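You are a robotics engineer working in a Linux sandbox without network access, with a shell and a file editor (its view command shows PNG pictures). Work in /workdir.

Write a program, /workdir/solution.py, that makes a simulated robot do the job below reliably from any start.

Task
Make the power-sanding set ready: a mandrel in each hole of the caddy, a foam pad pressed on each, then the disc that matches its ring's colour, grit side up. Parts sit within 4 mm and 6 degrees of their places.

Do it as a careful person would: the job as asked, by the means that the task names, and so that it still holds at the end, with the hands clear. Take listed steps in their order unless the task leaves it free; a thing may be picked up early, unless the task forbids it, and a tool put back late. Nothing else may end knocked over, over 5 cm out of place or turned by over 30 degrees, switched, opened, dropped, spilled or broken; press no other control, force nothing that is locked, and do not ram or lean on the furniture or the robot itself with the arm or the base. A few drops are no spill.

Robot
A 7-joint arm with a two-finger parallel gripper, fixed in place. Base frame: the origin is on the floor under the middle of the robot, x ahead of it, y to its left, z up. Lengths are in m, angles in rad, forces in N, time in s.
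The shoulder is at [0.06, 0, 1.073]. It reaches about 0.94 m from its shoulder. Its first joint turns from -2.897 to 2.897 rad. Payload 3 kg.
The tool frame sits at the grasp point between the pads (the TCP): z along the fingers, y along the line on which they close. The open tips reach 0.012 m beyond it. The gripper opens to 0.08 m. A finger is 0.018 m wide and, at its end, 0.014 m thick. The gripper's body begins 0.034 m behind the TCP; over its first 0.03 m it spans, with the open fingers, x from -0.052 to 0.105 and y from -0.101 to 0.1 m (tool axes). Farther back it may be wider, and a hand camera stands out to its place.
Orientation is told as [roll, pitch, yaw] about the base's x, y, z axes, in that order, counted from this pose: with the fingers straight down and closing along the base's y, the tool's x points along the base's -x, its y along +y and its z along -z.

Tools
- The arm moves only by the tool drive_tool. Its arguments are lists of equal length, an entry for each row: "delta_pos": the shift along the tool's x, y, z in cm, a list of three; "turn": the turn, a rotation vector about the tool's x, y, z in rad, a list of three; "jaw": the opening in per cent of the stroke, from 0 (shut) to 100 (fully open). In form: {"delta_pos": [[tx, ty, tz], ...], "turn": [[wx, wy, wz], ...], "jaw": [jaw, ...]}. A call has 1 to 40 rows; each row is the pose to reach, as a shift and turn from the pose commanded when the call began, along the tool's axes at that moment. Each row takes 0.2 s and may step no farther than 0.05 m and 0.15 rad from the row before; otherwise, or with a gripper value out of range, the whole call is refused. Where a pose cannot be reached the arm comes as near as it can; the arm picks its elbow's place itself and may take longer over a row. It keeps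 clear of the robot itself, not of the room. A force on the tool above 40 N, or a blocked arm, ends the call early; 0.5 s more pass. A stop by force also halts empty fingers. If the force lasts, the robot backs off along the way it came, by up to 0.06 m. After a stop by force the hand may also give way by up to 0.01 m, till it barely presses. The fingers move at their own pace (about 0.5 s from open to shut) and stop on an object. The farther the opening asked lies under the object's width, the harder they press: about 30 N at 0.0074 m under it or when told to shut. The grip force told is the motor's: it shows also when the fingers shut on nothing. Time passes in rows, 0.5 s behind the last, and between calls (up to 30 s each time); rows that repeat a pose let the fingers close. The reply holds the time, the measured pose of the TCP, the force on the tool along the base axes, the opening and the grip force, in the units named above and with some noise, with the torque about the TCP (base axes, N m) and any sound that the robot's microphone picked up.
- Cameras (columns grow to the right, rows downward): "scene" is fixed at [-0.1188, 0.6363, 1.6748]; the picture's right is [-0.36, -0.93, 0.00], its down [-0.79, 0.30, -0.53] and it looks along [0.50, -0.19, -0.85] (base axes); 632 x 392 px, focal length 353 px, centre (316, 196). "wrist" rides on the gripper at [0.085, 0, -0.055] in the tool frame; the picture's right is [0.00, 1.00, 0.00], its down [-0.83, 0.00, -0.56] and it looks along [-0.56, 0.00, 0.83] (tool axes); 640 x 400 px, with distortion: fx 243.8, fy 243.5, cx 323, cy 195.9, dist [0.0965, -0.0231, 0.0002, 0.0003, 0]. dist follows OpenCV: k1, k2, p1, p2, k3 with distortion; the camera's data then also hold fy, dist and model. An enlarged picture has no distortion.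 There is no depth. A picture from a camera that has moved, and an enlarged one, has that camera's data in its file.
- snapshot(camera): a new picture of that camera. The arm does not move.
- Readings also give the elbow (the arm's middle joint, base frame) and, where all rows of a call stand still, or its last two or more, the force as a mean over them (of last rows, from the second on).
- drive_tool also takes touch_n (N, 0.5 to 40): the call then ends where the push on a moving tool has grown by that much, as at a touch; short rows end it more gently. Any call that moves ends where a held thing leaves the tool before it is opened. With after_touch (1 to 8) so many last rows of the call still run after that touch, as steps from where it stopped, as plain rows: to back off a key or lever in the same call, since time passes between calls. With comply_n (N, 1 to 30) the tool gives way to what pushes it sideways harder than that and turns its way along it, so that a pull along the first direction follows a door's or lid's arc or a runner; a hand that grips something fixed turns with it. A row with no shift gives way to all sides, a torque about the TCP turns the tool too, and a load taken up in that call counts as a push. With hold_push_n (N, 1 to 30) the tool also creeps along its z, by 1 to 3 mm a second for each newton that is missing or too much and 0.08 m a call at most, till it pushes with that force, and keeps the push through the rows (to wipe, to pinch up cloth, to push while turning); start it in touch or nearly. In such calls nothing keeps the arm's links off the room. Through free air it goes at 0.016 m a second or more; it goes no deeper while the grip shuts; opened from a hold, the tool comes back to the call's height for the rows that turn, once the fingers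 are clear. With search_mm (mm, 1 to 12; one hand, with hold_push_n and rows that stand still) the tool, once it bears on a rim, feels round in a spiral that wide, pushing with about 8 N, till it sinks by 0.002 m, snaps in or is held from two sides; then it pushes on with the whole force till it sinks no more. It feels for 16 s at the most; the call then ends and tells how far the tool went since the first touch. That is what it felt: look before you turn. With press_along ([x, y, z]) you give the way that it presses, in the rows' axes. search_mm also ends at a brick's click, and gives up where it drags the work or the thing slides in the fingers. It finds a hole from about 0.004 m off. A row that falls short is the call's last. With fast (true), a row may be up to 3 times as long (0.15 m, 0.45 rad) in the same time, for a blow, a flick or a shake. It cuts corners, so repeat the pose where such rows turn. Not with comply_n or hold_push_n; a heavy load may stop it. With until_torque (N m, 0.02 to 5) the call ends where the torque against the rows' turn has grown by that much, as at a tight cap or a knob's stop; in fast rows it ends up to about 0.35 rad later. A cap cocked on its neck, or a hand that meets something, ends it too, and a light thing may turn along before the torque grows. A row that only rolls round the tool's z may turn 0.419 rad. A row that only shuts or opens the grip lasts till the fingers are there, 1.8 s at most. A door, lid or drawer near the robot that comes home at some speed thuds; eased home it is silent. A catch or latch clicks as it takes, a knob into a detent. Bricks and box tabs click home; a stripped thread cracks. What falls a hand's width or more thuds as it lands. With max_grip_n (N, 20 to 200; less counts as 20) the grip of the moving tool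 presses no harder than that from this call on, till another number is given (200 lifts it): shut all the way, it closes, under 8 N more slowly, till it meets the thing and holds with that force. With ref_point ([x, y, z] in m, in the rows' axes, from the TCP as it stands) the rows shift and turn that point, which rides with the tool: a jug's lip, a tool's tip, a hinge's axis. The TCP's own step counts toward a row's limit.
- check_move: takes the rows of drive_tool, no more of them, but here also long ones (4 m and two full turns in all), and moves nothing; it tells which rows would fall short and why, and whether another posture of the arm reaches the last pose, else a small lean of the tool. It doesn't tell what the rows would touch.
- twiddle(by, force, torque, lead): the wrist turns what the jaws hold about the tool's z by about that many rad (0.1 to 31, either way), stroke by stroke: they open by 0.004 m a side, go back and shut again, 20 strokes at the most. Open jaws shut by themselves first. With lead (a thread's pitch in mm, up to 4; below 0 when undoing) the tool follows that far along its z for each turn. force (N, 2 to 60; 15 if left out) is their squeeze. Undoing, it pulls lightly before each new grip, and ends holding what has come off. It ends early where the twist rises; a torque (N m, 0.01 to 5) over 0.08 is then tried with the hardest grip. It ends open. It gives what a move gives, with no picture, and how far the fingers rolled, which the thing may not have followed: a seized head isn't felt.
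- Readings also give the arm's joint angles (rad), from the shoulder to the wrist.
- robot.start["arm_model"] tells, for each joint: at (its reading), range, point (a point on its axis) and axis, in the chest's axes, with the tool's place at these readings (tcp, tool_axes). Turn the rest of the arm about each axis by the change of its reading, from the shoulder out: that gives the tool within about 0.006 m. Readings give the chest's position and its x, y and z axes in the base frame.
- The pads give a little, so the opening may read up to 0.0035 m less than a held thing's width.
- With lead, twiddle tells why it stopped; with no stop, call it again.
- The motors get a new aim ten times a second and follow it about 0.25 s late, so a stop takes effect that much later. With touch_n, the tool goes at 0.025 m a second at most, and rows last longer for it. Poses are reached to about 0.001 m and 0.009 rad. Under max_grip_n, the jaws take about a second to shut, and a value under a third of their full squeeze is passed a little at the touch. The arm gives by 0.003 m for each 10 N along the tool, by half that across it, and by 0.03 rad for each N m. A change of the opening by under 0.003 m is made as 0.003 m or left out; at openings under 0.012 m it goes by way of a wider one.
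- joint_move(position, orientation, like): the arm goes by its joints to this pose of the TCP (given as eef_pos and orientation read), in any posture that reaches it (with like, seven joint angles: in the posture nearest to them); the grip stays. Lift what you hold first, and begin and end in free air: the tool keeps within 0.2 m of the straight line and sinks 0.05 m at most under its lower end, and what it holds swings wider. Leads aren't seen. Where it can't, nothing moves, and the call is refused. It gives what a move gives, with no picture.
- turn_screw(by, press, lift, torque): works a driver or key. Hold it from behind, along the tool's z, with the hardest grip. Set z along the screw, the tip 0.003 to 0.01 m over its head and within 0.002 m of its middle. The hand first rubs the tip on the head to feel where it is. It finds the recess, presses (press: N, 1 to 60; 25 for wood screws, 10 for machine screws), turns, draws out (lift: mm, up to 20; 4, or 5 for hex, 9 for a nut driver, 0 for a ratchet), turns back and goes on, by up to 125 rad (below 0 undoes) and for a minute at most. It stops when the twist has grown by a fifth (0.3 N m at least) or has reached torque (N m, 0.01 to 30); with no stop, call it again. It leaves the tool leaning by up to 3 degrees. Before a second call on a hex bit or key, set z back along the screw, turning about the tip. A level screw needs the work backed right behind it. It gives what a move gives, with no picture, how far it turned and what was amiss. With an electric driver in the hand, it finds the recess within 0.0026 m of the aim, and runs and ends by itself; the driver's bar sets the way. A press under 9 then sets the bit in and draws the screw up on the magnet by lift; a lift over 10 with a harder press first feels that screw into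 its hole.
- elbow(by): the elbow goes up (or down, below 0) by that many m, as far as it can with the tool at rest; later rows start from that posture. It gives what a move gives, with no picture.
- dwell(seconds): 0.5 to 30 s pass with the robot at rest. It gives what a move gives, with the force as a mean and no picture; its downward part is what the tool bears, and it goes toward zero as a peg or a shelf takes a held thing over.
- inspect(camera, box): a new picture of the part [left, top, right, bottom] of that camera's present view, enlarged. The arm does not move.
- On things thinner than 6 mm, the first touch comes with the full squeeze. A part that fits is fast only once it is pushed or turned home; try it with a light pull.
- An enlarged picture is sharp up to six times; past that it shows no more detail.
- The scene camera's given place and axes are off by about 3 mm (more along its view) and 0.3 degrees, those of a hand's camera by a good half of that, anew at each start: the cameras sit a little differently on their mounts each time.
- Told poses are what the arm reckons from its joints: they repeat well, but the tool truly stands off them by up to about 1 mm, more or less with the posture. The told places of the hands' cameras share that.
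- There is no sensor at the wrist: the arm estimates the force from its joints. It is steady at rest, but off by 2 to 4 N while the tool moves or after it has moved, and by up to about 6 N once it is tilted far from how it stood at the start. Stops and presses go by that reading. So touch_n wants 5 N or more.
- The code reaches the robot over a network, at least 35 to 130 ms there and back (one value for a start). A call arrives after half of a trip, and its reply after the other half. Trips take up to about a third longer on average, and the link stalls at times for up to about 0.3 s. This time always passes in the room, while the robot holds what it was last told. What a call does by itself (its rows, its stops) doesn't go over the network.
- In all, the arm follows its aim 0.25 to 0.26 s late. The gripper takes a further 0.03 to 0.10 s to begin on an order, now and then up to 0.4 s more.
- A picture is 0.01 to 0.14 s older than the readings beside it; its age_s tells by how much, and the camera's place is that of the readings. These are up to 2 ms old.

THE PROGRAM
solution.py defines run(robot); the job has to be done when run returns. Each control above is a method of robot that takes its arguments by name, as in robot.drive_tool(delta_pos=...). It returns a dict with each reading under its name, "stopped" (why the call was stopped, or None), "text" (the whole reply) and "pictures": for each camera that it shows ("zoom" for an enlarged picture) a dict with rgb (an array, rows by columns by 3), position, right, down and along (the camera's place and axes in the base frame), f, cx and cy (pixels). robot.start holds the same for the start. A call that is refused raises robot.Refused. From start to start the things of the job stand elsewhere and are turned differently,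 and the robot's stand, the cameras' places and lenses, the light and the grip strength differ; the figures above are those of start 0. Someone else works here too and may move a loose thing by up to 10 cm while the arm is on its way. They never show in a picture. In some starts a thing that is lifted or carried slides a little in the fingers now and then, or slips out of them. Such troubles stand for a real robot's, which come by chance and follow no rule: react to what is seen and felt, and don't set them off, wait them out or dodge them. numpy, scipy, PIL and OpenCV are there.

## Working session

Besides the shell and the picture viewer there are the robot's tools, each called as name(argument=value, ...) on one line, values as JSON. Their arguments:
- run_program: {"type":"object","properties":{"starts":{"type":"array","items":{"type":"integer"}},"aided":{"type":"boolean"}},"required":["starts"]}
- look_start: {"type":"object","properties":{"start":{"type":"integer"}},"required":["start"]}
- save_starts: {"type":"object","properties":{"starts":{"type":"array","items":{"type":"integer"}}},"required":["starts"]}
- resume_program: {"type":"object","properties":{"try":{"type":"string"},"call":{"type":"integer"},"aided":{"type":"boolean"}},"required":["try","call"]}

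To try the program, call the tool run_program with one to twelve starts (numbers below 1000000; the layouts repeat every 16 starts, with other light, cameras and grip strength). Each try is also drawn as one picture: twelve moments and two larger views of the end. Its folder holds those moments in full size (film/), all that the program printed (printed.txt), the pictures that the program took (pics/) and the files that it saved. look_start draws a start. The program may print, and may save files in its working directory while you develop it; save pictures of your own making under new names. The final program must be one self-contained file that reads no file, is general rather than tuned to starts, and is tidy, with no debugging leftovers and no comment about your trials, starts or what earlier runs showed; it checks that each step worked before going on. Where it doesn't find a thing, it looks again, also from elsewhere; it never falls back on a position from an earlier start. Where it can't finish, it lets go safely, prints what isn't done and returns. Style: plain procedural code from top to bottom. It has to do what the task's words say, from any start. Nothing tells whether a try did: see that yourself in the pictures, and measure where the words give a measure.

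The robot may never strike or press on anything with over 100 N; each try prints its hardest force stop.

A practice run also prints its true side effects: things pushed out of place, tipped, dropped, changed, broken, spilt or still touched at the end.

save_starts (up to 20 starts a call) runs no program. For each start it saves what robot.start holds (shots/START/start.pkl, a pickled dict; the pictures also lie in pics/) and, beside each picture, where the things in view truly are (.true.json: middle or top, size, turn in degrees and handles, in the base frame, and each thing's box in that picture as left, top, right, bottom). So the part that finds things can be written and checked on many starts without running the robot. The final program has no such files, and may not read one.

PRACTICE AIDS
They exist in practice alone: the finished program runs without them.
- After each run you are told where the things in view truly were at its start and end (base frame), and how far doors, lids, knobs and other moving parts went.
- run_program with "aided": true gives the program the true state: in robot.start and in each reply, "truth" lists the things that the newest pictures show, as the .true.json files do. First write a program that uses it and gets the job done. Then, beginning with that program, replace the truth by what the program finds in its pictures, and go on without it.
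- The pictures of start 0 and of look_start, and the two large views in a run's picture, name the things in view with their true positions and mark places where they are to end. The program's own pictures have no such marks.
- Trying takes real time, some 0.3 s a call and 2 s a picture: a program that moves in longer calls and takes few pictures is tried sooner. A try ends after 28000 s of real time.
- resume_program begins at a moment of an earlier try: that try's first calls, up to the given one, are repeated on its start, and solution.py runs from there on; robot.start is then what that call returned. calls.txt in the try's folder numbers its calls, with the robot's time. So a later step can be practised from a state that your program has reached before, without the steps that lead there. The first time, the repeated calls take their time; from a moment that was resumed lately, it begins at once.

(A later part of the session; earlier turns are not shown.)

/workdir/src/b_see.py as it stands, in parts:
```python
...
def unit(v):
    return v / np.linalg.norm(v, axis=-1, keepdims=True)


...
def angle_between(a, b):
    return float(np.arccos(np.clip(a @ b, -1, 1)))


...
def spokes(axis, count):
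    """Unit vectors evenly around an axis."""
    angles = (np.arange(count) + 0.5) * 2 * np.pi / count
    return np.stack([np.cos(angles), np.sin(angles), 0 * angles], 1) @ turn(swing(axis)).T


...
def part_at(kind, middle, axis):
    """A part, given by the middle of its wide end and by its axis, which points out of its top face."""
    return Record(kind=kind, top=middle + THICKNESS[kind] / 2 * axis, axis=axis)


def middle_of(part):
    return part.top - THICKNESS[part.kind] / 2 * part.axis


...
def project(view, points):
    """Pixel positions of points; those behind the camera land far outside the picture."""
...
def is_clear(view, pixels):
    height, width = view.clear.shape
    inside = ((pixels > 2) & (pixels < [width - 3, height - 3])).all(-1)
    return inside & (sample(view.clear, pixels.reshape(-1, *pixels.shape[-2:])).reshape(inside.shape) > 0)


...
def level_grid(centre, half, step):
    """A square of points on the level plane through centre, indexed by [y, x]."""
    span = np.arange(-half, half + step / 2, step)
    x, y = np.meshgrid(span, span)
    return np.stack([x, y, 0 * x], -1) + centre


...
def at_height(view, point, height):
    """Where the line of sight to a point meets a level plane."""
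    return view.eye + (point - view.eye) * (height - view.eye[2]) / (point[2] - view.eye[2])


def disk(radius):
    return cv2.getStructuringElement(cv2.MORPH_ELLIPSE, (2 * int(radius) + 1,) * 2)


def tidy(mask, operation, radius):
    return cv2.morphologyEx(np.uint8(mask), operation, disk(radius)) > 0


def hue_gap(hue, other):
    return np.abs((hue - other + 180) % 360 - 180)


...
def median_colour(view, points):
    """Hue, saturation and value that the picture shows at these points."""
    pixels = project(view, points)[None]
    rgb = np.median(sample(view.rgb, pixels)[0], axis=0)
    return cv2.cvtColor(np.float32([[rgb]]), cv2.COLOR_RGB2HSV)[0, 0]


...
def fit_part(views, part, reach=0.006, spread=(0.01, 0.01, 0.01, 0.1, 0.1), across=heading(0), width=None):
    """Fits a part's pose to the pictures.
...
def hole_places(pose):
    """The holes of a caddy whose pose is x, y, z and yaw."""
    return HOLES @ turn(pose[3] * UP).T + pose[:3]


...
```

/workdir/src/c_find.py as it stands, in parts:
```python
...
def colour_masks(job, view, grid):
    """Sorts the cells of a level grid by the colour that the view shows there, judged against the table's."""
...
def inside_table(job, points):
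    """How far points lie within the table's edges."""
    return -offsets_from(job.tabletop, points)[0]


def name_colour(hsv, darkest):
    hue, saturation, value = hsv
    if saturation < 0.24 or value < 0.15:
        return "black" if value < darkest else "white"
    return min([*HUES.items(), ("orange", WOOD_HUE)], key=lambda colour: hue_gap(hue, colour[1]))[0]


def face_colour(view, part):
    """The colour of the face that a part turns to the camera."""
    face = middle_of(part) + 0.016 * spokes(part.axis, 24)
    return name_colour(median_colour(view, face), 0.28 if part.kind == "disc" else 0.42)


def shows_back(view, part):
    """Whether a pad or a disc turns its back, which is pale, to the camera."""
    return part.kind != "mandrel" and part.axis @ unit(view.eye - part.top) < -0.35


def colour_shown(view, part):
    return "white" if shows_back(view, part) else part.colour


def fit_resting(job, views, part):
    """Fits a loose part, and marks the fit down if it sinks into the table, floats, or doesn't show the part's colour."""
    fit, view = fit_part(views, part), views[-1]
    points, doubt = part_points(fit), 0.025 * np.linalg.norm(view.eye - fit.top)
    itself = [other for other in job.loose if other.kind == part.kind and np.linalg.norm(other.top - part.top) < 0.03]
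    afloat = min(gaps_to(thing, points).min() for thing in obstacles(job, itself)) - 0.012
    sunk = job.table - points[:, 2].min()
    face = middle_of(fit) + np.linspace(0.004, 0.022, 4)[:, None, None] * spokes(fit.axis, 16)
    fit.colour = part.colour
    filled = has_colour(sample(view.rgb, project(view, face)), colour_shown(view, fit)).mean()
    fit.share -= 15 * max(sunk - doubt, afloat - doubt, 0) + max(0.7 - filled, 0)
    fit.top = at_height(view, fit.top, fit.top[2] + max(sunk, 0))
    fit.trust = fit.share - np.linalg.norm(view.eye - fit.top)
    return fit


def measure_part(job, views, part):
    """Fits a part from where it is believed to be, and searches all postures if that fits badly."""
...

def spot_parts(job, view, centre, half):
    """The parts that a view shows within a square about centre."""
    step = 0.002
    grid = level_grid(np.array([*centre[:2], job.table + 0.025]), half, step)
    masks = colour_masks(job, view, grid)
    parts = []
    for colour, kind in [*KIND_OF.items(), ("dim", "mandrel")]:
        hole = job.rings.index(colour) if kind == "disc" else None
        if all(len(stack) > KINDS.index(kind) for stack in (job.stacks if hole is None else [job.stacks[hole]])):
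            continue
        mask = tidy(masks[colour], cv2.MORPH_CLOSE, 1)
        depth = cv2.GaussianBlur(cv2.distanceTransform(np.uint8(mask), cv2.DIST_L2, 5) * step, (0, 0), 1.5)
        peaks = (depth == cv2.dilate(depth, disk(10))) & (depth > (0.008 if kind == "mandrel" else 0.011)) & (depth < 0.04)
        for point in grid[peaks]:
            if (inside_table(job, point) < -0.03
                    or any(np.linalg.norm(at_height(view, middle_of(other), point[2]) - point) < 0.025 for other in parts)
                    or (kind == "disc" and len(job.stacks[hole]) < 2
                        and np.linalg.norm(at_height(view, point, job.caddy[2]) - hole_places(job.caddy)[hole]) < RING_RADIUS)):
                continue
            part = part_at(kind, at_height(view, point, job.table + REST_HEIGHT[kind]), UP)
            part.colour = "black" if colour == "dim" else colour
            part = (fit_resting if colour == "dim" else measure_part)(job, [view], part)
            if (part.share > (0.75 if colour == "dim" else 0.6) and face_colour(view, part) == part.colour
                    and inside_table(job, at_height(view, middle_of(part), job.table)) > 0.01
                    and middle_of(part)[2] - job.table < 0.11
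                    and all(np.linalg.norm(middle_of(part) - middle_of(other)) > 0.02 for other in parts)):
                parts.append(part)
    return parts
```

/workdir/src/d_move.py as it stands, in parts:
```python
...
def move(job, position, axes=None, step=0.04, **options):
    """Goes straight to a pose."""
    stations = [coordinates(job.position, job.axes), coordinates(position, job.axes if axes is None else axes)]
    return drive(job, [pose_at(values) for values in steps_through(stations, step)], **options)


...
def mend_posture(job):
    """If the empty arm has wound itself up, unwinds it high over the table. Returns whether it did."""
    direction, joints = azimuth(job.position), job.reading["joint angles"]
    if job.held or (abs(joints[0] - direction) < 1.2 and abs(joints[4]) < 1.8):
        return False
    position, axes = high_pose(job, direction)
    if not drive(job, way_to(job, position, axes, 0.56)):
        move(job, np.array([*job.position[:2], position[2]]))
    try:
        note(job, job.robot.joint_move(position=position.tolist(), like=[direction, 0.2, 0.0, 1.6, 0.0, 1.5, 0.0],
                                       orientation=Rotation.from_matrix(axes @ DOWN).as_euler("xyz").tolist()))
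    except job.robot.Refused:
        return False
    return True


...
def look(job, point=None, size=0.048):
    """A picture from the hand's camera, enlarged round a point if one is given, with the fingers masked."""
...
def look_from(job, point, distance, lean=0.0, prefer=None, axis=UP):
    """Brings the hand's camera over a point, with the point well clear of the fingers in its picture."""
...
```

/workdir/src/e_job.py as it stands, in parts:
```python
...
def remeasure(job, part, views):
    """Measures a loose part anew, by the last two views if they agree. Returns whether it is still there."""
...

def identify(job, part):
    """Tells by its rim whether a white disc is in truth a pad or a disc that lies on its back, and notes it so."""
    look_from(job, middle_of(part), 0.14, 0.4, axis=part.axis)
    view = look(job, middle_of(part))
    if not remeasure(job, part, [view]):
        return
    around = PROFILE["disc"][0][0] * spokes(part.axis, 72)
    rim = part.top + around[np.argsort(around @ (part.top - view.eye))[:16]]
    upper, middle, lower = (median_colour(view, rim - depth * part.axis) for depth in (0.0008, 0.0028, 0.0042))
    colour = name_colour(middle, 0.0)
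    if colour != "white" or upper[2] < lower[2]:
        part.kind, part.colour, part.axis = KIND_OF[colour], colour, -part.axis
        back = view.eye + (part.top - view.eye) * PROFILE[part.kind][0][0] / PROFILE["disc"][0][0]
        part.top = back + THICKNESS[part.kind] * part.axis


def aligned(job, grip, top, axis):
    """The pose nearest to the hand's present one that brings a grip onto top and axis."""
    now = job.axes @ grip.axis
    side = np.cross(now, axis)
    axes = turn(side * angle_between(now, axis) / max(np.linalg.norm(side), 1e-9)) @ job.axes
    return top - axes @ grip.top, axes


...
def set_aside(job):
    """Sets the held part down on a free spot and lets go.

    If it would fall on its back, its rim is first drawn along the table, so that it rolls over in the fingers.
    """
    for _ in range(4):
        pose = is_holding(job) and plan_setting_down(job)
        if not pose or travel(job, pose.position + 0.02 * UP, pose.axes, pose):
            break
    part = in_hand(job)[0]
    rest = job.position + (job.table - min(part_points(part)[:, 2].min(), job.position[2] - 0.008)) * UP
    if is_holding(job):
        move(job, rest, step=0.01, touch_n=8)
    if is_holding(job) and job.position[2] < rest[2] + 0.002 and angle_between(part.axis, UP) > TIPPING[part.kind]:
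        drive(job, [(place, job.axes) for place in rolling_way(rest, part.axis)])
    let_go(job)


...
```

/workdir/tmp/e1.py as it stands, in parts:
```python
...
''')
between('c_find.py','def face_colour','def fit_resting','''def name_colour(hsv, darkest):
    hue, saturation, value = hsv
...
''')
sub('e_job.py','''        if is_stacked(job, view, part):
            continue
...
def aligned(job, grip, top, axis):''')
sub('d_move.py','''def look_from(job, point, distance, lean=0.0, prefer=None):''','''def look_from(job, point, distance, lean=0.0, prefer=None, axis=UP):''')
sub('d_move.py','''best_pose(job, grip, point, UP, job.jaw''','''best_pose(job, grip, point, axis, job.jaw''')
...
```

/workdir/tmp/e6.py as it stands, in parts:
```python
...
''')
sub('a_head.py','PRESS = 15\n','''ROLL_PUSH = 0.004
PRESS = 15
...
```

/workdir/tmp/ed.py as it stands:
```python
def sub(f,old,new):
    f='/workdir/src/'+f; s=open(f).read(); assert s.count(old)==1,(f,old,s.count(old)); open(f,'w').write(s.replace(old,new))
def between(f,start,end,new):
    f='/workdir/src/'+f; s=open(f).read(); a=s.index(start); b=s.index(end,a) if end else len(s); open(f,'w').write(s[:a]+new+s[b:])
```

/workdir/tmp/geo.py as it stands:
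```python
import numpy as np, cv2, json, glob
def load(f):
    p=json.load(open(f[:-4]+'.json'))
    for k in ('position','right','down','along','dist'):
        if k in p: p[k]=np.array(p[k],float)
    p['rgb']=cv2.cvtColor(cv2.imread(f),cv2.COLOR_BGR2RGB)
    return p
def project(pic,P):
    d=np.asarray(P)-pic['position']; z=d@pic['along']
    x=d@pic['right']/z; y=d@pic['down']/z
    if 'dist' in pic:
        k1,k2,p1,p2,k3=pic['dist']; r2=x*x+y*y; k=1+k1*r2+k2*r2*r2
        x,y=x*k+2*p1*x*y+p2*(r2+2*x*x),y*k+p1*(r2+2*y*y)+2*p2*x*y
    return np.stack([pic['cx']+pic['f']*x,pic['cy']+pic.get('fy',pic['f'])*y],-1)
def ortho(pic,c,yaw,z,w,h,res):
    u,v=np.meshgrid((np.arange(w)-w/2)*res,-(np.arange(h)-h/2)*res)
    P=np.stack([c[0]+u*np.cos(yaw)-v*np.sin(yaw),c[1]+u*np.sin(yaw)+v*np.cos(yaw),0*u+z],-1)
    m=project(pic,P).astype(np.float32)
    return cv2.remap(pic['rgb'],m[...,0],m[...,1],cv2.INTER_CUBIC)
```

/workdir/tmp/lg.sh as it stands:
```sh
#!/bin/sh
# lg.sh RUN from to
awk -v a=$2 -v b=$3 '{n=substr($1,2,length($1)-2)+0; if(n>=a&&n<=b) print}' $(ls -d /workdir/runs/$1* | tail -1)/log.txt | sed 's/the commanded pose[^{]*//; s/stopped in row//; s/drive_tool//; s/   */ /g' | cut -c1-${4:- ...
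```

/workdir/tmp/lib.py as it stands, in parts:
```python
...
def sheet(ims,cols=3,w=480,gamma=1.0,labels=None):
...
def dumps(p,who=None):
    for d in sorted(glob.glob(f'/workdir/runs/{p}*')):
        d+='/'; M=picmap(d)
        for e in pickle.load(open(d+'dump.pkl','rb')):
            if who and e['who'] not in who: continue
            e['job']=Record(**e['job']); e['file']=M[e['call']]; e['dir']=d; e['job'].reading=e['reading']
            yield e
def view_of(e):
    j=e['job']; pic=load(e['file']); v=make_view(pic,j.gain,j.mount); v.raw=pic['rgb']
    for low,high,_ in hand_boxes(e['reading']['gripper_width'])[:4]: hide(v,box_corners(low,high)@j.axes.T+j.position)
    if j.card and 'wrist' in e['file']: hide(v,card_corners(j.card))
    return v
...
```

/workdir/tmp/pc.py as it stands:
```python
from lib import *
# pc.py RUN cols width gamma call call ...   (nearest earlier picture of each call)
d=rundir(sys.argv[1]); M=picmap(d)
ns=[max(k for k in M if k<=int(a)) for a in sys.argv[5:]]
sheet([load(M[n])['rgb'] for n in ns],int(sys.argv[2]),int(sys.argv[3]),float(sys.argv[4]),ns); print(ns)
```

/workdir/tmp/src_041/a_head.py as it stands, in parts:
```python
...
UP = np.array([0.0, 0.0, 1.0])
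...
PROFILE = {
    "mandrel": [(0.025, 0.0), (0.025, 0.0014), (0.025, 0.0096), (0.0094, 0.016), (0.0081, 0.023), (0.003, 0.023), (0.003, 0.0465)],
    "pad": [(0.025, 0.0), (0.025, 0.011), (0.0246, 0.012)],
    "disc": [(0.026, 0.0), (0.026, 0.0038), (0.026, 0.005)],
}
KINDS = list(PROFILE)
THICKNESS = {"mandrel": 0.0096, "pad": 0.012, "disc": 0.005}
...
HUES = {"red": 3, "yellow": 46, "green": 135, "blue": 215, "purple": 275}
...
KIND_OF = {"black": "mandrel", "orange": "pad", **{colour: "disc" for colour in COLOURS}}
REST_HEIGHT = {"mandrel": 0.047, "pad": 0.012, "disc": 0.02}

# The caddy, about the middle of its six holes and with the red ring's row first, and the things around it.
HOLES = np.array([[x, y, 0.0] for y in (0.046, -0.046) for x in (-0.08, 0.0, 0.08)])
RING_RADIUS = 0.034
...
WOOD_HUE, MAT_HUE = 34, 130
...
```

View /workdir/tmp/a.png

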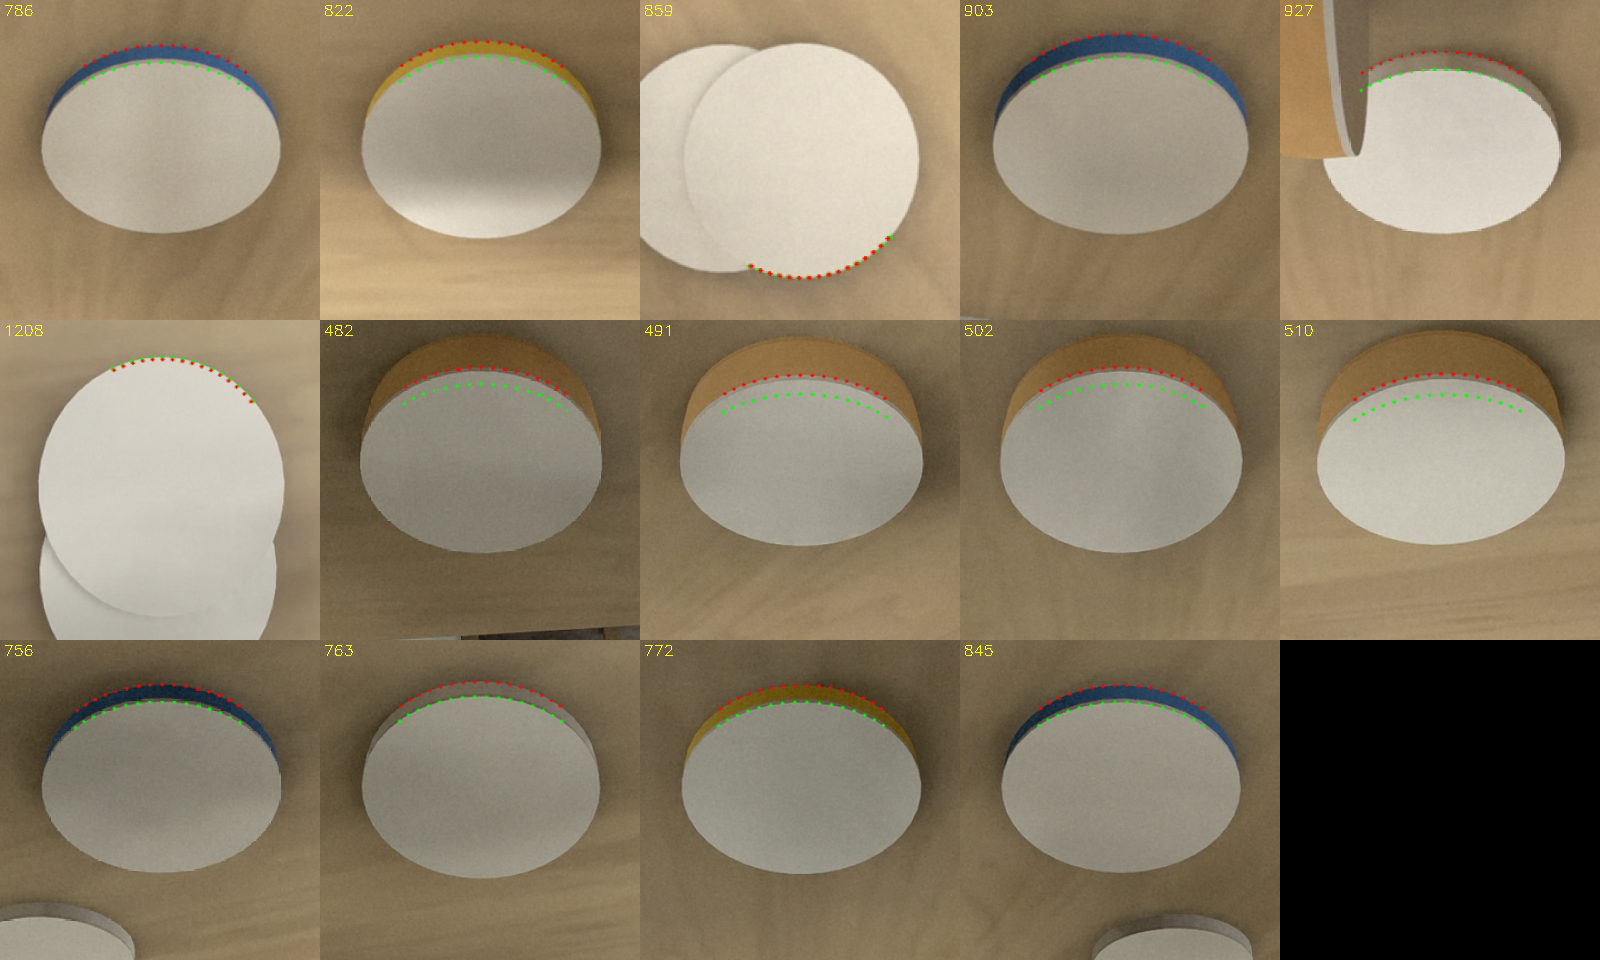

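```bash
cd /workdir/tmp && cat > t20.py <<'EOF'
from lib import *
for e in dumps(sys.argv[1],['identify']):
    j=e['job']; v=view_of(e)
    ray=unit(np.array([(v.rgb.shape[1]/2-v.centre[0])/v.focal[0],(v.rgb.shape[0]/2-v.centre[1])/v.focal[1],1])@v.axes)
    W=[p for p in j.loose if p.colour=='white']
    if not W: continue
    p=max(W,key=lambda p: unit(p.top-v.eye)@ray)
    f=measure_part(j,[v],p)
    out=[]
    for kind in ('disc','pad'):
        back=v.eye+(f.top-v.eye)*PROFILE[kind][0][0]/.026
        g=fit_part([v],Record(kind=kind,top=back-THICKNESS[kind]*f.axis,axis=-f.axis))
        around=PROFILE[kind][0][0]*spokes(g.axis,72); rim=g.top+around[np.argsort(around@(g.top-v.eye))[:16]]
        H=np.array([median_colour(v,rim-d*g.axis) for d in (0.0008,.0022,.0042)])
        out.append('%s %.2f z %.1f hs %3.0f %.2f ratio %.2f'%(kind,g.share,g.top[2]*1e3,H[1,0],H[1,1],H[2,2]/H[0,2]))
    print(e['dir'][-4:-1],e['call'],'%.2f'%f.share,' | '.join(out))
EOF
python3 t20.py 042; cd ..; tmp/lg.sh 042_start209 776 870 170
```

```text
209 786 0.84 disc 0.92 z 739.7 hs 216 0.71 ratio 1.24 | pad 0.59 z 737.7 hs  35 0.41 ratio 0.90
209 822 0.85 disc 0.93 z 739.6 hs  43 0.85 ratio 1.02 | pad 0.61 z 737.6 hs  35 0.45 ratio 0.93
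209 859 0.89 disc 0.89 z 744.5 hs  37 0.14 ratio 0.99 | pad 0.86 z 745.9 hs  38 0.13 ratio 0.98
209 903 0.89 disc 0.96 z 739.5 hs 216 0.72 ratio 1.20 | pad 0.57 z 737.7 hs  35 0.43 ratio 0.88
209 927 0.77 disc 0.77 z 739.2 hs  33 0.27 ratio 1.09 | pad 0.55 z 738.2 hs  35 0.38 ratio 0.88
212 1208 0.84 disc 0.84 z 751.4 hs  34 0.08 ratio 0.87 | pad 0.79 z 751.8 hs  39 0.04 ratio 1.00
215 482 0.72 disc 0.68 z 741.8 hs  41 0.09 ratio 1.00 | pad 0.86 z 740.2 hs  32 0.72 ratio 1.12
215 491 0.76 disc 0.70 z 742.1 hs  42 0.06 ratio 1.20 | pad 0.89 z 740.3 hs  31 0.63 ratio 1.09
215 502 0.76 disc 0.70 z 740.7 hs  38 0.07 ratio 1.31 | pad 0.88 z 739.1 hs  31 0.68 ratio 1.10
215 510 0.75 disc 0.67 z 741.0 hs  41 0.06 ratio 1.56 | pad 0.89 z 739.5 hs  32 0.66 ratio 1.08
215 756 0.88 disc 0.96 z 739.3 hs 213 0.74 ratio 1.54 | pad 0.64 z 737.3 hs  34 0.43 ratio 0.81
215 763 0.92 disc 0.95 z 740.2 hs  33 0.26 ratio 0.93 | pad 0.65 z 738.2 hs  35 0.40 ratio 0.84
215 772 0.88 disc 0.93 z 739.2 hs  41 0.92 ratio 0.98 | pad 0.61 z 736.9 hs  35 0.43 ratio 0.90
215 845 0.89 disc 0.96 z 739.4 hs 214 0.75 ratio 1.24 | pad 0.60 z 737.3 hs  35 0.41 ratio 0.92
[778] press True
[779] is_seated True hole 2 share 0.84 off [0.1, 2.3, -0.4] tilt 0.8 ERR [-0.4, 0.7, -1.3] truetilt 0
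[783] remeasure True white 1 views share 0.94 at [48.6, 651.0, 744.8] tilt 0.5 ERR [-0.4, 0.0, 0.3] truetilt 180
[786] remeasure True white 1 views share 0.84 at [48.7, 650.9, 744.7] tilt 0.1 ERR [-0.3, -0.1, 0.2] truetilt 180
[786] identify disc blue at [48.7, 650.9, 739.7] tilt 179.9 ERR [-0.3, -0.1, 0.2] truetilt 180
[786] plan_grasp disc blue at [48.7, 650.9, 739.7] tilt 179.9 -> lean -162 yaw 47 gap 1.0 stretch 0.541 cost 21.46
[789] remeasure True blue 2 views share 0.93 at [48.6, 651.2, 739.7] tilt 179.8 ERR [-0.4, 0.2, 0.2] truetilt 180
[791] remeasure True blue 3 views share 0.90 at [48.6, 651.1, 739.8] tilt 179.9 ERR [-0.4, 0.1, 0.3] truetilt 180
[794] reach_for True share 0.97 q [1.4, 0.8, 0.2, 1.9, 0.4, 0.3, -1.3]
[798] measure_held True share 0.97 top [5.7, 0.1, 13.4] axis [17.4, 0.0] w 50.4 f 24 ERR [-0.2, 0.0, -0.5] truetilt 180
[798] seat FAILED holding True at [47.9, 652.0, 774.5]
[804] set_aside at [14.6, 690.6, 826.8]
[815] look_round loose [0, 0, 3]
[819] remeasure True white 1 views share 0.82 at [142.5, 741.2, 746.2] tilt 3.6 ERR [0.4, 0.1, 1.7] truetilt 180
[822] remeasure True white 1 views share 0.85 at [141.7, 740.8, 744.7] tilt 0.0 ERR [-0.3, -0.2, 0.2] truetilt 180
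[822] identify disc yellow at [141.7, 740.8, 739.7] tilt 180.0 ERR [-0.3, -0.2, 0.2] truetilt 180
[822] plan_grasp disc yellow at [141.7, 740.8, 739.7] tilt 180.0 -> lean -162 yaw -36 gap 1.1 stretch 0.626 cost 21.46
[825] remeasure True yellow 2 views share 0.76 at [141.6, 740.8, 739.8] tilt 179.4 ERR [-0.4, -0.2, 0.3] truetilt 180
[827] remeasure True yellow 3 views share 0.90 at [141.6, 740.9, 739.8] tilt 179.7 ERR [-0.4, -0.1, 0.3] truetilt 180
[830] reach_for True share 0.95 q [1.8, 1.0, -0.4, 1.5, 0.2, 0.4, 0.6]
[834] measure_held True share 0.97 top [5.8, 0.1, 14.1] axis [17.1, 0.9] w 50.4 f 24 ERR [-0.1, 0.4, -0.6] truetilt 179
[834] seat FAILED holding True at [142.7, 742.3, 775.1]
[841] set_aside at [28.5, 698.0, 818.0]
[851] look_round loose [0, 0, 4]
[856] remeasure True white 1 views share 0.64 at [21.8, 720.0, 804.7] tilt 41.0 
[859] remeasure True white 1 views share 0.89 at [24.1, 723.6, 749.5] tilt 1.2 ERR [-0.8, -0.3, 0.0] truetilt 180
[859] identify disc white at [24.1, 723.6, 749.5] tilt 1.2 ERR [-0.8, -0.3, 0.0] truetilt 180
[859] plan_grasp disc white at [24.1, 723.6, 749.5] tilt 1.2 -> lean 18 yaw 42 gap 5.0 stretch 0.606 cost 1.14
[863] remeasure True white 2 views share 0.62 at [24.1, 724.0, 749.3] tilt 3.1 ERR [-1.0, -0.0, -0.2] truetilt 180
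[865] remeasure True white 3 views share 0.68 at [24.5, 723.8, 749.2] tilt 0.3 ERR [-0.5, -0.2, -0.3] truetilt 180
[868] reach_for True share 0.85 q [1.7, 0.9, -0.1, 1.6, 0.7, 0.5, -1.3]
```

```bash
cd /workdir; sed -n '799,805p;836,842p' runs/042_start209/calls.txt | cut -c1-200; tmp/lg.sh 042_start215 780 900 170 | grep -v "remeasure\|measure_held\|follow_caddy\|BIAS\|measure_seat\|stay\|lower_"; cd tmp; python3 pc.py 042_start209 3 520 0.7 808 812 815 845 848 851
```

```text
799 971.5 s check_move
800 976.1 s drive_tool
801 979.0 s drive_tool
802 980.8 s drive_tool
803 982.8 s drive_tool
804 984.1 s drive_tool
805 984.3 s check_move
836 1023.4 s drive_tool
837 1028.0 s drive_tool
838 1029.7 s drive_tool
839 1032.0 s drive_tool
840 1034.3 s drive_tool
841 1035.7 s drive_tool
842 1035.8 s check_move
[780] reach_for True share 0.97 q [0.4, 0.8, -0.4, 1.9, 1.2, 0.3, -0.9]
[784] seat FAILED holding True at [698.0, -74.0, 775.1]
[791] set_aside at [707.3, -36.3, 814.1]
[800] look_round loose [0, 1, 5]
[804] plan_grasp disc yellow at [707.9, -38.4, 744.8] tilt 1.0 -> lean -10 yaw 79 gap 0.9 stretch 0.578 cost 1.78
[812] reach_for True share 0.84 q [0.6, 1.0, -0.7, 1.7, 0.6, 0.7, -1.6]
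[828] is_seated True hole 1 share 0.82 off [-1.0, 0.3, -0.3] tilt 0.9 ERR [0.1, 0.5, -1.5] truetilt 0
[837] press True
[838] is_seated True hole 1 share 0.82 off [-0.8, 0.5, -0.6] tilt 0.8 ERR [-0.7, -0.3, -1.8] truetilt 0
[845] identify disc blue at [152.2, 711.1, 739.4] tilt 179.8 ERR [0.2, 0.1, -0.1] truetilt 180
[845] plan_grasp disc blue at [152.2, 711.1, 739.4] tilt 179.8 -> lean -162 yaw 109 gap 1.0 stretch 0.662 cost 21.67
[853] reach_for True share 0.98 q [1.4, 1.0, -0.0, 1.3, 0.4, 1.0, -2.2]
[857] seat FAILED holding True at [151.0, 711.3, 774.8]
[864] set_aside at [665.3, -10.9, 813.2]
[874] look_round loose [0, 2, 4]
[878] plan_grasp disc blue at [665.6, -11.3, 744.9] tilt 1.1 -> lean 10 yaw 159 gap 1.3 stretch 0.555 cost 1.51
[886] reach_for True share 0.81 q [0.3, 0.8, -0.3, 1.8, 0.4, 0.7, -3.0]
[798, 812, 815, 845, 848, 851]
```

View /workdir/tmp/a.png

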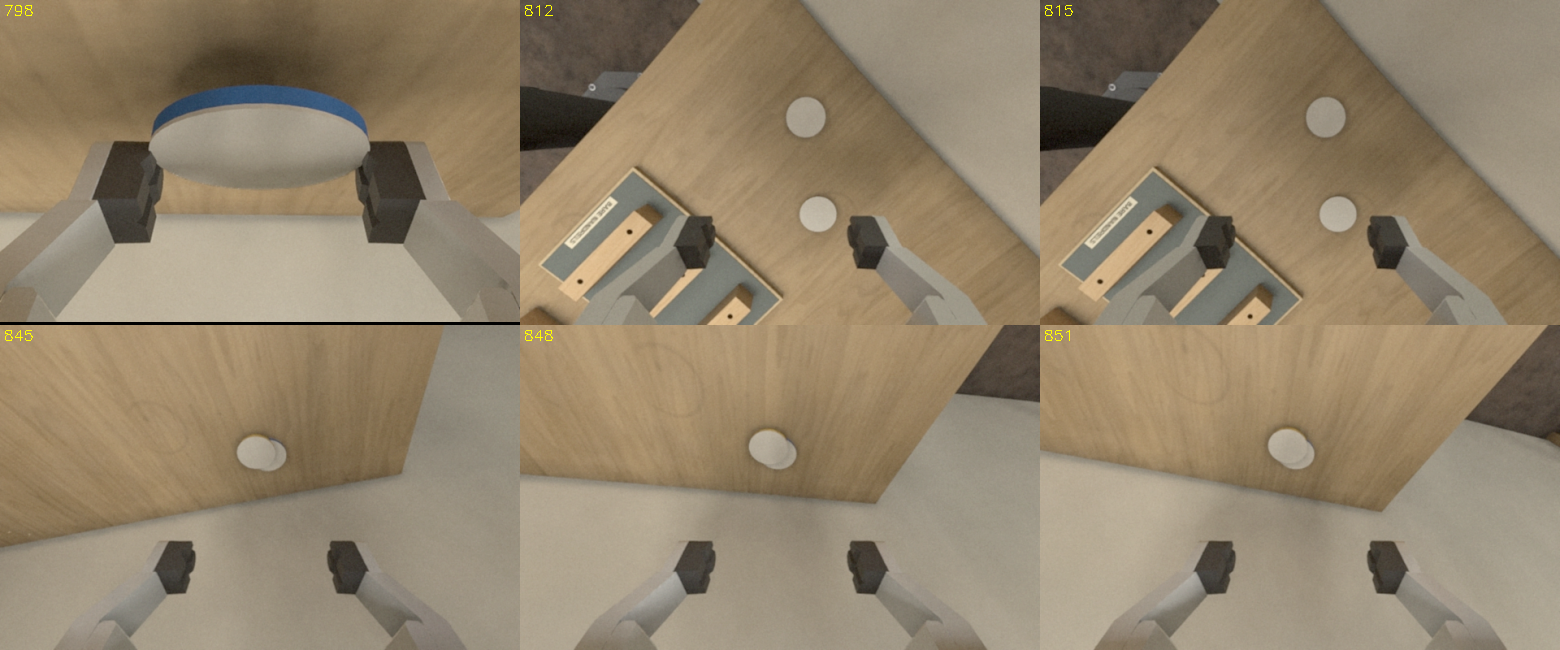

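```bash
cd /workdir/tmp && cat > t21.py <<'EOF'
from lib import *
ims=[];labs=[]
for run,pts in (('042_start212',[(.141,.612,.765),(.646,.396,.765)]),('042_start209',[(.721,-.102,.765),(.066,.676,.765)])):
  for e in dumps(run,['look_round','overview']):
    if not 280<e['call']<500: continue
    j=e['job']; v=view_of(e)
    for p in np.array(pts):
        if np.linalg.norm((v.eye-p)[:2])>.3 or not is_clear(v,project(v,p)[None,None])[0,0]: continue
        found=[q for q in spot_parts(j,v,p,.06) if np.linalg.norm(middle_of(q)-p)<.04]
        step=.002; grid=level_grid(np.array([*p[:2],j.table+.025]),.05,step); m=colour_masks(j,v,grid)['orange']
        depth=cv2.GaussianBlur(cv2.distanceTransform(np.uint8(tidy(m,cv2.MORPH_CLOSE,1)),cv2.DIST_L2,5)*step,(0,0),1.5).max()
        q=part_at('pad',at_height(v,p,j.table+.012),UP); q.colour='orange'; f=measure_part(j,[v],q)
        print(run[-3:],e['call'],'dist %.2f depth %.1f'%(np.linalg.norm(v.eye-p),depth*1e3),[(q.colour,round(q.share,2),round(np.degrees(angle_between(q.axis,UP)))) for q in found],'direct %.2f tilt %.0f err %.0f'%(f.share,np.degrees(angle_between(f.axis,UP)),1e3*np.linalg.norm(middle_of(f)-p)),face_colour(v,f))
        c=np.int32(project(v,p)); r=int(.05*v.focal[0]/((p-v.eye)@v.axes[2])); im=cv2.copyMakeBorder(v.raw,r,r,r,r,0)
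        ims.append(cv2.resize(im[c[1]:c[1]+2*r,c[0]:c[0]+2*r],(200,200),interpolation=cv2.INTER_CUBIC)); labs.append(e['call'])
sheet(ims,8,200,.7,labs)
EOF
python3 t21.py
```

```text
212 289 dist 0.25 depth 8.8 [] direct 0.93 tilt 57 err 2 orange
212 292 dist 0.25 depth 4.5 [] direct 0.87 tilt 89 err 1 orange
212 295 dist 0.25 depth 4.1 [] direct 0.79 tilt 96 err 2 orange
212 300 dist 0.25 depth 9.1 [] direct 0.93 tilt 92 err 1 orange
212 304 dist 0.25 depth 4.1 [] direct 0.64 tilt 82 err 3 orange
212 307 dist 0.25 depth 4.3 [] direct 0.74 tilt 94 err 2 orange
212 473 dist 0.50 depth 5.4 [] direct 0.69 tilt 95 err 2 orange
212 476 dist 0.50 depth 15.8 [('orange', np.float64(0.89), 90)] direct 0.89 tilt 90 err 1 orange
212 479 dist 0.47 depth 5.0 [] direct 0.85 tilt 93 err 2 orange
212 482 dist 0.48 depth 2.8 [] direct 0.54 tilt 69 err 8 orange
209 297 dist 0.25 depth 10.4 [] direct 0.96 tilt 88 err 2 orange
209 300 dist 0.25 depth 10.7 [] direct 0.96 tilt 88 err 2 orange
209 303 dist 0.25 depth 4.7 [] direct 0.96 tilt 90 err 2 orange
209 307 dist 0.25 depth 4.8 [] direct 0.84 tilt 91 err 5 orange
209 311 dist 0.25 depth 4.5 [] direct 0.89 tilt 91 err 5 orange
209 314 dist 0.25 depth 4.0 [] direct 0.92 tilt 89 err 3 orange
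209 457 dist 0.49 depth 13.1 [('orange', np.float64(0.91), 92)] direct 0.91 tilt 92 err 2 orange
209 463 dist 0.49 depth 23.9 [] direct 0.87 tilt 93 err 8 orange
```

View /workdir/tmp/a.png

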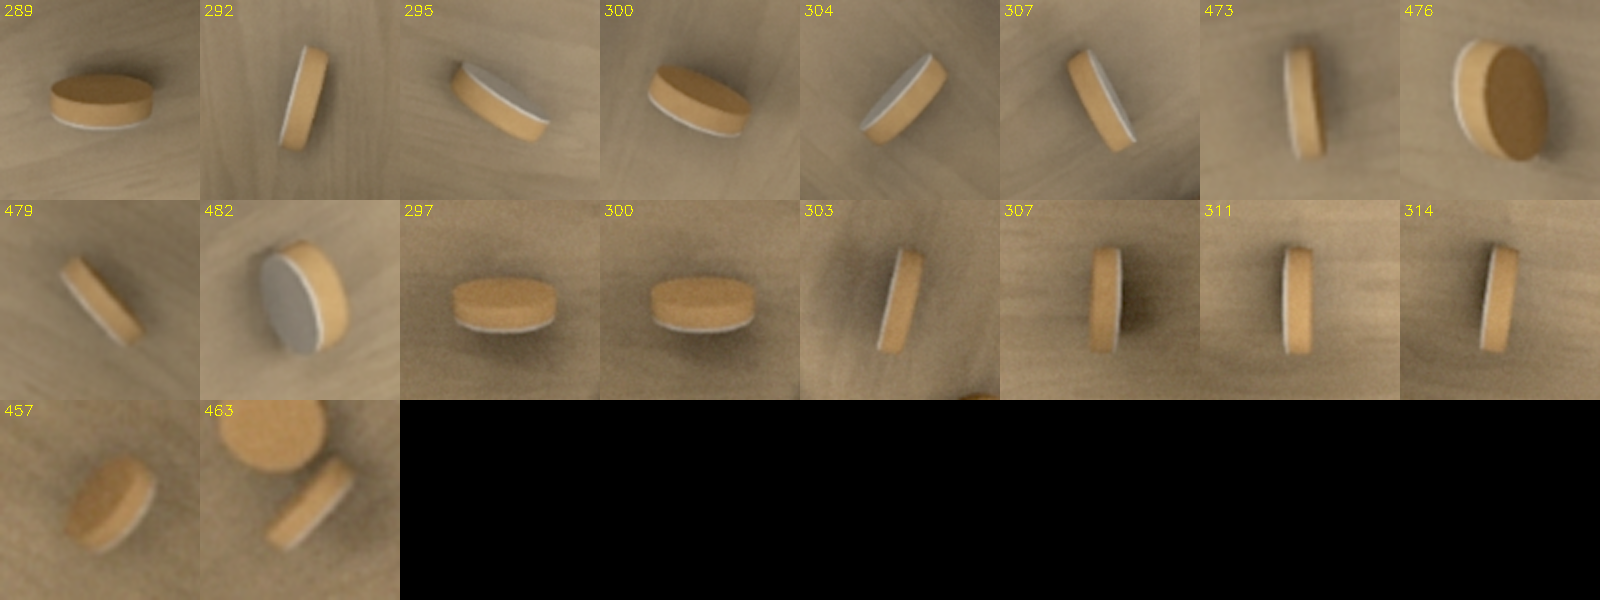

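```bash
cd /workdir/tmp && python3 -c "
import pickle,glob
s=pickle.load(open(glob.glob('/workdir/shots/*/start.pkl')[0],'rb')); m=s['arm_model']; print(type(m), m if isinstance(m,list) else {k:v for k,v in m.items()})" | cut -c1-1500; cat t12.py
```

```text
<class 'dict'> {'at': [0.73304, -0.1131, 0.00157, 2.40227, -0.00017, 0.85207, 0.73426], 'range': [[-2.86234, 2.86234], [-1.72788, 1.72788], [-2.86234, 2.86234], [0.10472, 3.03687], [-2.86234, 2.86234], [-0.57596, 3.12414], [-3.64774, 2.07694]], 'point': [[0.06, 0.0, 0.0], [0.06, 0.0, 0.0], [0.0335, -0.0239, 0.314], [0.0943, 0.0311, 0.3233], [0.3492, 0.2612, 0.1327], [0.3492, 0.2612, 0.1327], [0.4146, 0.3202, 0.0257]], 'axis': [[0.0, 0.0, 1.0], [-0.6691, 0.7431, 0.0], [-0.0839, -0.0755, 0.9936], [-0.6703, 0.7421, -0.0002], [0.5588, 0.5046, -0.6581], [-0.6703, 0.7421, -0.0002], [0.0005, 0.0001, -1.0]], 'slides': [False, False, False, False, False, False, False], 'tcp': [0.4146, 0.3203, -0.0743], 'tool_axes': [[-1.0, -0.0005, -0.0005], [-0.0005, 1.0, 0.0001], [0.0005, 0.0001, -1.0]]}
from lib import *
from multiprocessing import Pool
cv2.setNumThreads(1)
TR={'mandrel': 'sanding mandrel', 'pad': 'foam pad', 'disc': 'abrasive disc'}
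def one(d):
    E=list(dumps(os.path.basename(d))); E=[e for e in E if e['dir']==d+'/']
    k=[i for i,e in enumerate(E) if e['who']=='fit_one'][0]
    job=E[k]['job']; T=[]
    for e in E[:k]:
        for t in e['truth']:
            if not any(np.linalg.norm(np.array(t['centre'])-u['centre'])<.005 for u in T): T.append(t)
    job.loose=[]; t0=time.process_time(); out=[]
    for e in E[k-5:k]: v=view_of(e); take_stock(job,v,v.eye,.4)
    errs=[]
    for name in TR.values():
        n=sum(t['name']==name for t in T)
        for p in sorted([p for p in job.loose if TR[p.kind]==name and min(np.linalg.norm((p.top-t['centre'])[:2]) for t in T if t['name']==name)>.06],key=lambda p:-p.share)[:6-n]: p.extra=1
    cen=lambda p:p.top-p.axis*(.0235 if p.kind=='mandrel' else THICKNESS[p.kind]/2)
    for p in job.loose:
        t=min([t for t in T if t['name']==TR[p.kind]],key=lambda t:np.linalg.norm(cen(p)-t['centre'])); e=np.linalg.norm(cen(p)-t['centre']); tl=np.degrees(angle_between(p.axis,UP))
        if hasattr(p,'extra') and p.share>.75 and tl<20: continue
        if e>0.02: out.append('F %s %s t%.0f s%.2f e%.0f'%(p.colour,np.int32(middle_of(p)*1e3),tl,p.share,e*1e3))
        else: errs.append((e*1e3,abs(tl-t['tilt'])))
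    for t in T:
        L=[p for p in job.loose if TR[p.kind]==t['name']]
        if t['name'] in TR.values() and min([np.linalg.norm(cen(p)-t['centre']) for p in L]+[1])>0.02: out.append('MISSED %s %s %s'%(t['name'],t['centre'],t['tilt']))
    return '%s n=%d t=%.0f max %s med %s %s'%(d[-12:],len(T),time.process_time()-t0,np.max(errs,0).round(),np.median(errs,0).round(),'; '.join(out))
D=[d for p in sys.argv[1:] for d in sorted(glob.glob('/workdir/runs/%s*'%p)) if not d.endswith('024_start5')]
for r in Pool(os.cpu_count()).map(one,D): print(r)
```

```bash
cd /workdir/tmp && python3 t12.py 042 > t12_before.txt; cat > e2.py <<'EOF'
from ed import *
between('e_job.py','def identify','def aligned','''def identify(job, part):
    """Tells by its rim whether what looks like the white disc is a pad or a disc that lies on its back, and notes it so."""
    look_from(job, middle_of(part), 0.14, 0.4, axis=part.axis)
    view = look(job, middle_of(part))
    if not remeasure(job, part, [view]) or angle_between(part.axis, unit(view.eye - part.top)) < 0.45:
        return
    fits = []
    for kind in ("disc", "pad"):
        back = view.eye + (part.top - view.eye) * PROFILE[kind][0][0] / PROFILE["disc"][0][0]
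        fits.append(fit_part([view], Record(kind=kind, top=back - THICKNESS[kind] * part.axis, axis=-part.axis)))
    fit = max(fits, key=lambda fit: fit.share)
    around = PROFILE[fit.kind][0][0] * spokes(fit.axis, 72)
    rim = fit.top + around[np.argsort(around @ (fit.top - view.eye))[:16]]
    front, middle, back = (median_colour(view, rim - depth * fit.axis) for depth in (0.0008, 0.0022, 0.0042))
    if middle[1] > 0.45:
        vars(part).update(vars(fit), colour="orange" if fit.kind == "pad" else nearest_hue(middle[0], HUES))
    elif fit.kind == "disc" and back[2] < front[2]:
        vars(part).update(vars(fit))


''')
between('c_find.py','def name_colour','def shows_back','''def nearest_hue(hue, hues):
    return min(hues, key=lambda colour: hue_gap(hue, hues[colour]))


def face_colour(view, part):
    """The colour of the face that a part turns to the camera."""
    hue, saturation, value = median_colour(view, middle_of(part) + 0.016 * spokes(part.axis, 24))
    if saturation < 0.24 or value < 0.15:
        return "black" if value < (0.42 if part.kind == "mandrel" else 0.28) else "white"
    return nearest_hue(hue, {**HUES, "orange": WOOD_HUE})


''')
sub('c_find.py','''    fit, view = fit_part(views, part), views[-1]
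''','''    fit, view = fit_part(views, part), views[-1]
    if (fit.kind == "pad" and abs(fit.axis[2]) < 0.5 and abs(fit.axis @ unit(view.eye - fit.top)) > 0.35
            and shows_back(view, fit) == (face_colour(view, fit) == "orange")):
        vars(fit).update(vars(part_at("pad", middle_of(fit), -fit.axis)))
''')
between('c_find.py','def spot_parts',None,'''def is_wanted(job, colour):
    """Whether a face of this colour may belong to a part that is not yet in its place; a white one may be any part's back."""
    kind = KIND_OF[colour]
    stacks = [job.stacks[job.rings.index(colour)]] if colour in HUES else job.stacks
    return any(len(stack) <= KINDS.index(kind) for stack in stacks)


def spot_parts(job, view, centre, half):
    """The parts that a view shows within a square about centre. Faint or narrow patches must fit better than plain ones."""
    step = 0.002
    grid = level_grid(np.array([*centre[:2], job.table + 0.025]), half, step)
    masks = colour_masks(job, view, grid)
    parts = []
    for name, colour in [*zip(KIND_OF, KIND_OF), ("dim", "black")]:
        kind = KIND_OF[colour]
        mask = tidy(masks[name] & is_wanted(job, colour), cv2.MORPH_CLOSE, 1)
        depth = cv2.GaussianBlur(cv2.distanceTransform(np.uint8(mask), cv2.DIST_L2, 5) * step, (0, 0), 1.5)
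        peaks = (depth == cv2.dilate(depth, disk(10))) & (depth > NARROWEST[kind]) & (depth < 0.04)
        for width, point in sorted(zip(depth[peaks], grid[peaks]), key=lambda peak: -peak[0]):
            hole = job.rings.index(colour) if kind == "disc" else None
            if (inside_table(job, point) < -0.03
                    or any(np.linalg.norm(at_height(view, middle_of(other), point[2]) - point) < 0.025 for other in parts)
                    or (kind == "disc" and len(job.stacks[hole]) < 2
                        and np.linalg.norm(at_height(view, point, job.caddy[2]) - hole_places(job.caddy)[hole]) < RING_RADIUS)):
                continue
            part = part_at(kind, at_height(view, point, job.table + REST_HEIGHT[kind]), UP)
            part.colour = colour
            part = (fit_resting if name == "dim" else measure_part)(job, [view], part)
            if (part.share > (0.75 if name == "dim" or (kind == "pad" and width < 0.011) else 0.6)
                    and face_colour(view, part) == colour_shown(view, part)
                    and inside_table(job, at_height(view, middle_of(part), job.table)) > 0.01
                    and middle_of(part)[2] - job.table < 0.11
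                    and all(np.linalg.norm(middle_of(part) - middle_of(other)) > 0.02 for other in parts)):
                parts.append(part)
    return parts
''')
sub('a_head.py','''"disc": 0.02}
''','''"disc": 0.02}
NARROWEST = {"mandrel": 0.008, "pad": 0.0035, "disc": 0.011}
''')
sub('d_move.py','''    if job.held or (abs(joints[0] - direction) < 1.2 and abs(joints[4]) < 1.8):
''','''    slack = np.abs(np.transpose(job.robot.start["arm_model"]["range"]) - joints).min()
    if job.held or (abs(joints[0] - direction) < 1.2 and abs(joints[4]) < 1.8 and slack > 0.1):
''')
sub('e_job.py','move(job, rest, step=0.01, touch_n=8)','move(job, rest, step=0.01, touch_n=14)')
EOF
python3 e2.py && python3 t21.py && cat t12_before.txt && python3 t12.py 042
```

```text
212 289 dist 0.25 depth 8.8 [('orange', np.float64(0.93), 57)] direct 0.93 tilt 57 err 2 orange
212 292 dist 0.25 depth 4.5 [('orange', np.float64(0.86), 91)] direct 0.87 tilt 89 err 1 orange
212 295 dist 0.25 depth 4.1 [('orange', np.float64(0.76), 84)] direct 0.79 tilt 96 err 2 orange
212 300 dist 0.25 depth 9.1 [('orange', np.float64(0.93), 92)] direct 0.93 tilt 92 err 1 orange
212 304 dist 0.25 depth 4.1 [] direct 0.64 tilt 82 err 3 orange
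212 307 dist 0.25 depth 4.3 [] direct 0.74 tilt 94 err 2 orange
212 473 dist 0.50 depth 5.4 [] direct 0.69 tilt 95 err 2 orange
212 476 dist 0.50 depth 15.8 [('orange', np.float64(0.89), 90)] direct 0.89 tilt 90 err 1 orange
212 479 dist 0.47 depth 5.0 [('orange', np.float64(0.87), 93)] direct 0.85 tilt 93 err 2 orange
212 482 dist 0.48 depth 2.8 [] direct 0.54 tilt 69 err 8 orange
209 297 dist 0.25 depth 10.4 [('orange', np.float64(0.96), 88)] direct 0.96 tilt 88 err 2 orange
209 300 dist 0.25 depth 10.7 [('orange', np.float64(0.96), 88)] direct 0.96 tilt 88 err 2 orange
209 303 dist 0.25 depth 4.7 [('orange', np.float64(0.95), 90)] direct 0.96 tilt 90 err 2 orange
209 307 dist 0.25 depth 4.8 [('orange', np.float64(0.88), 90)] direct 0.84 tilt 91 err 5 orange
209 311 dist 0.25 depth 4.5 [('orange', np.float64(0.89), 91)] direct 0.89 tilt 91 err 5 orange
209 314 dist 0.25 depth 4.0 [('orange', np.float64(0.91), 89)] direct 0.92 tilt 89 err 3 orange
209 457 dist 0.49 depth 13.1 [('orange', np.float64(0.91), 92)] direct 0.91 tilt 92 err 2 orange
209 463 dist 0.49 depth 23.9 [] direct 0.87 tilt 93 err 8 orange
042_start209 n=16 t=9 max [12. 22.] med [4. 2.] 
042_start212 n=16 t=6 max [13. 27.] med [6. 4.] 
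042_start215 n=16 t=8 max [ 7. 18.] med [4. 2.] F black [155 432 768] t99 s0.63 e34
042_start209 n=16 t=10 max [12. 22.] med [4. 2.] F orange [312 382 765] t108 s0.89 e275; F orange [385 458 767] t69 s0.83 e331
042_start212 n=16 t=6 max [13. 27.] med [6. 4.] 
042_start215 n=16 t=9 max [ 7. 18.] med [4. 2.] F black [155 432 768] t99 s0.63 e34
```

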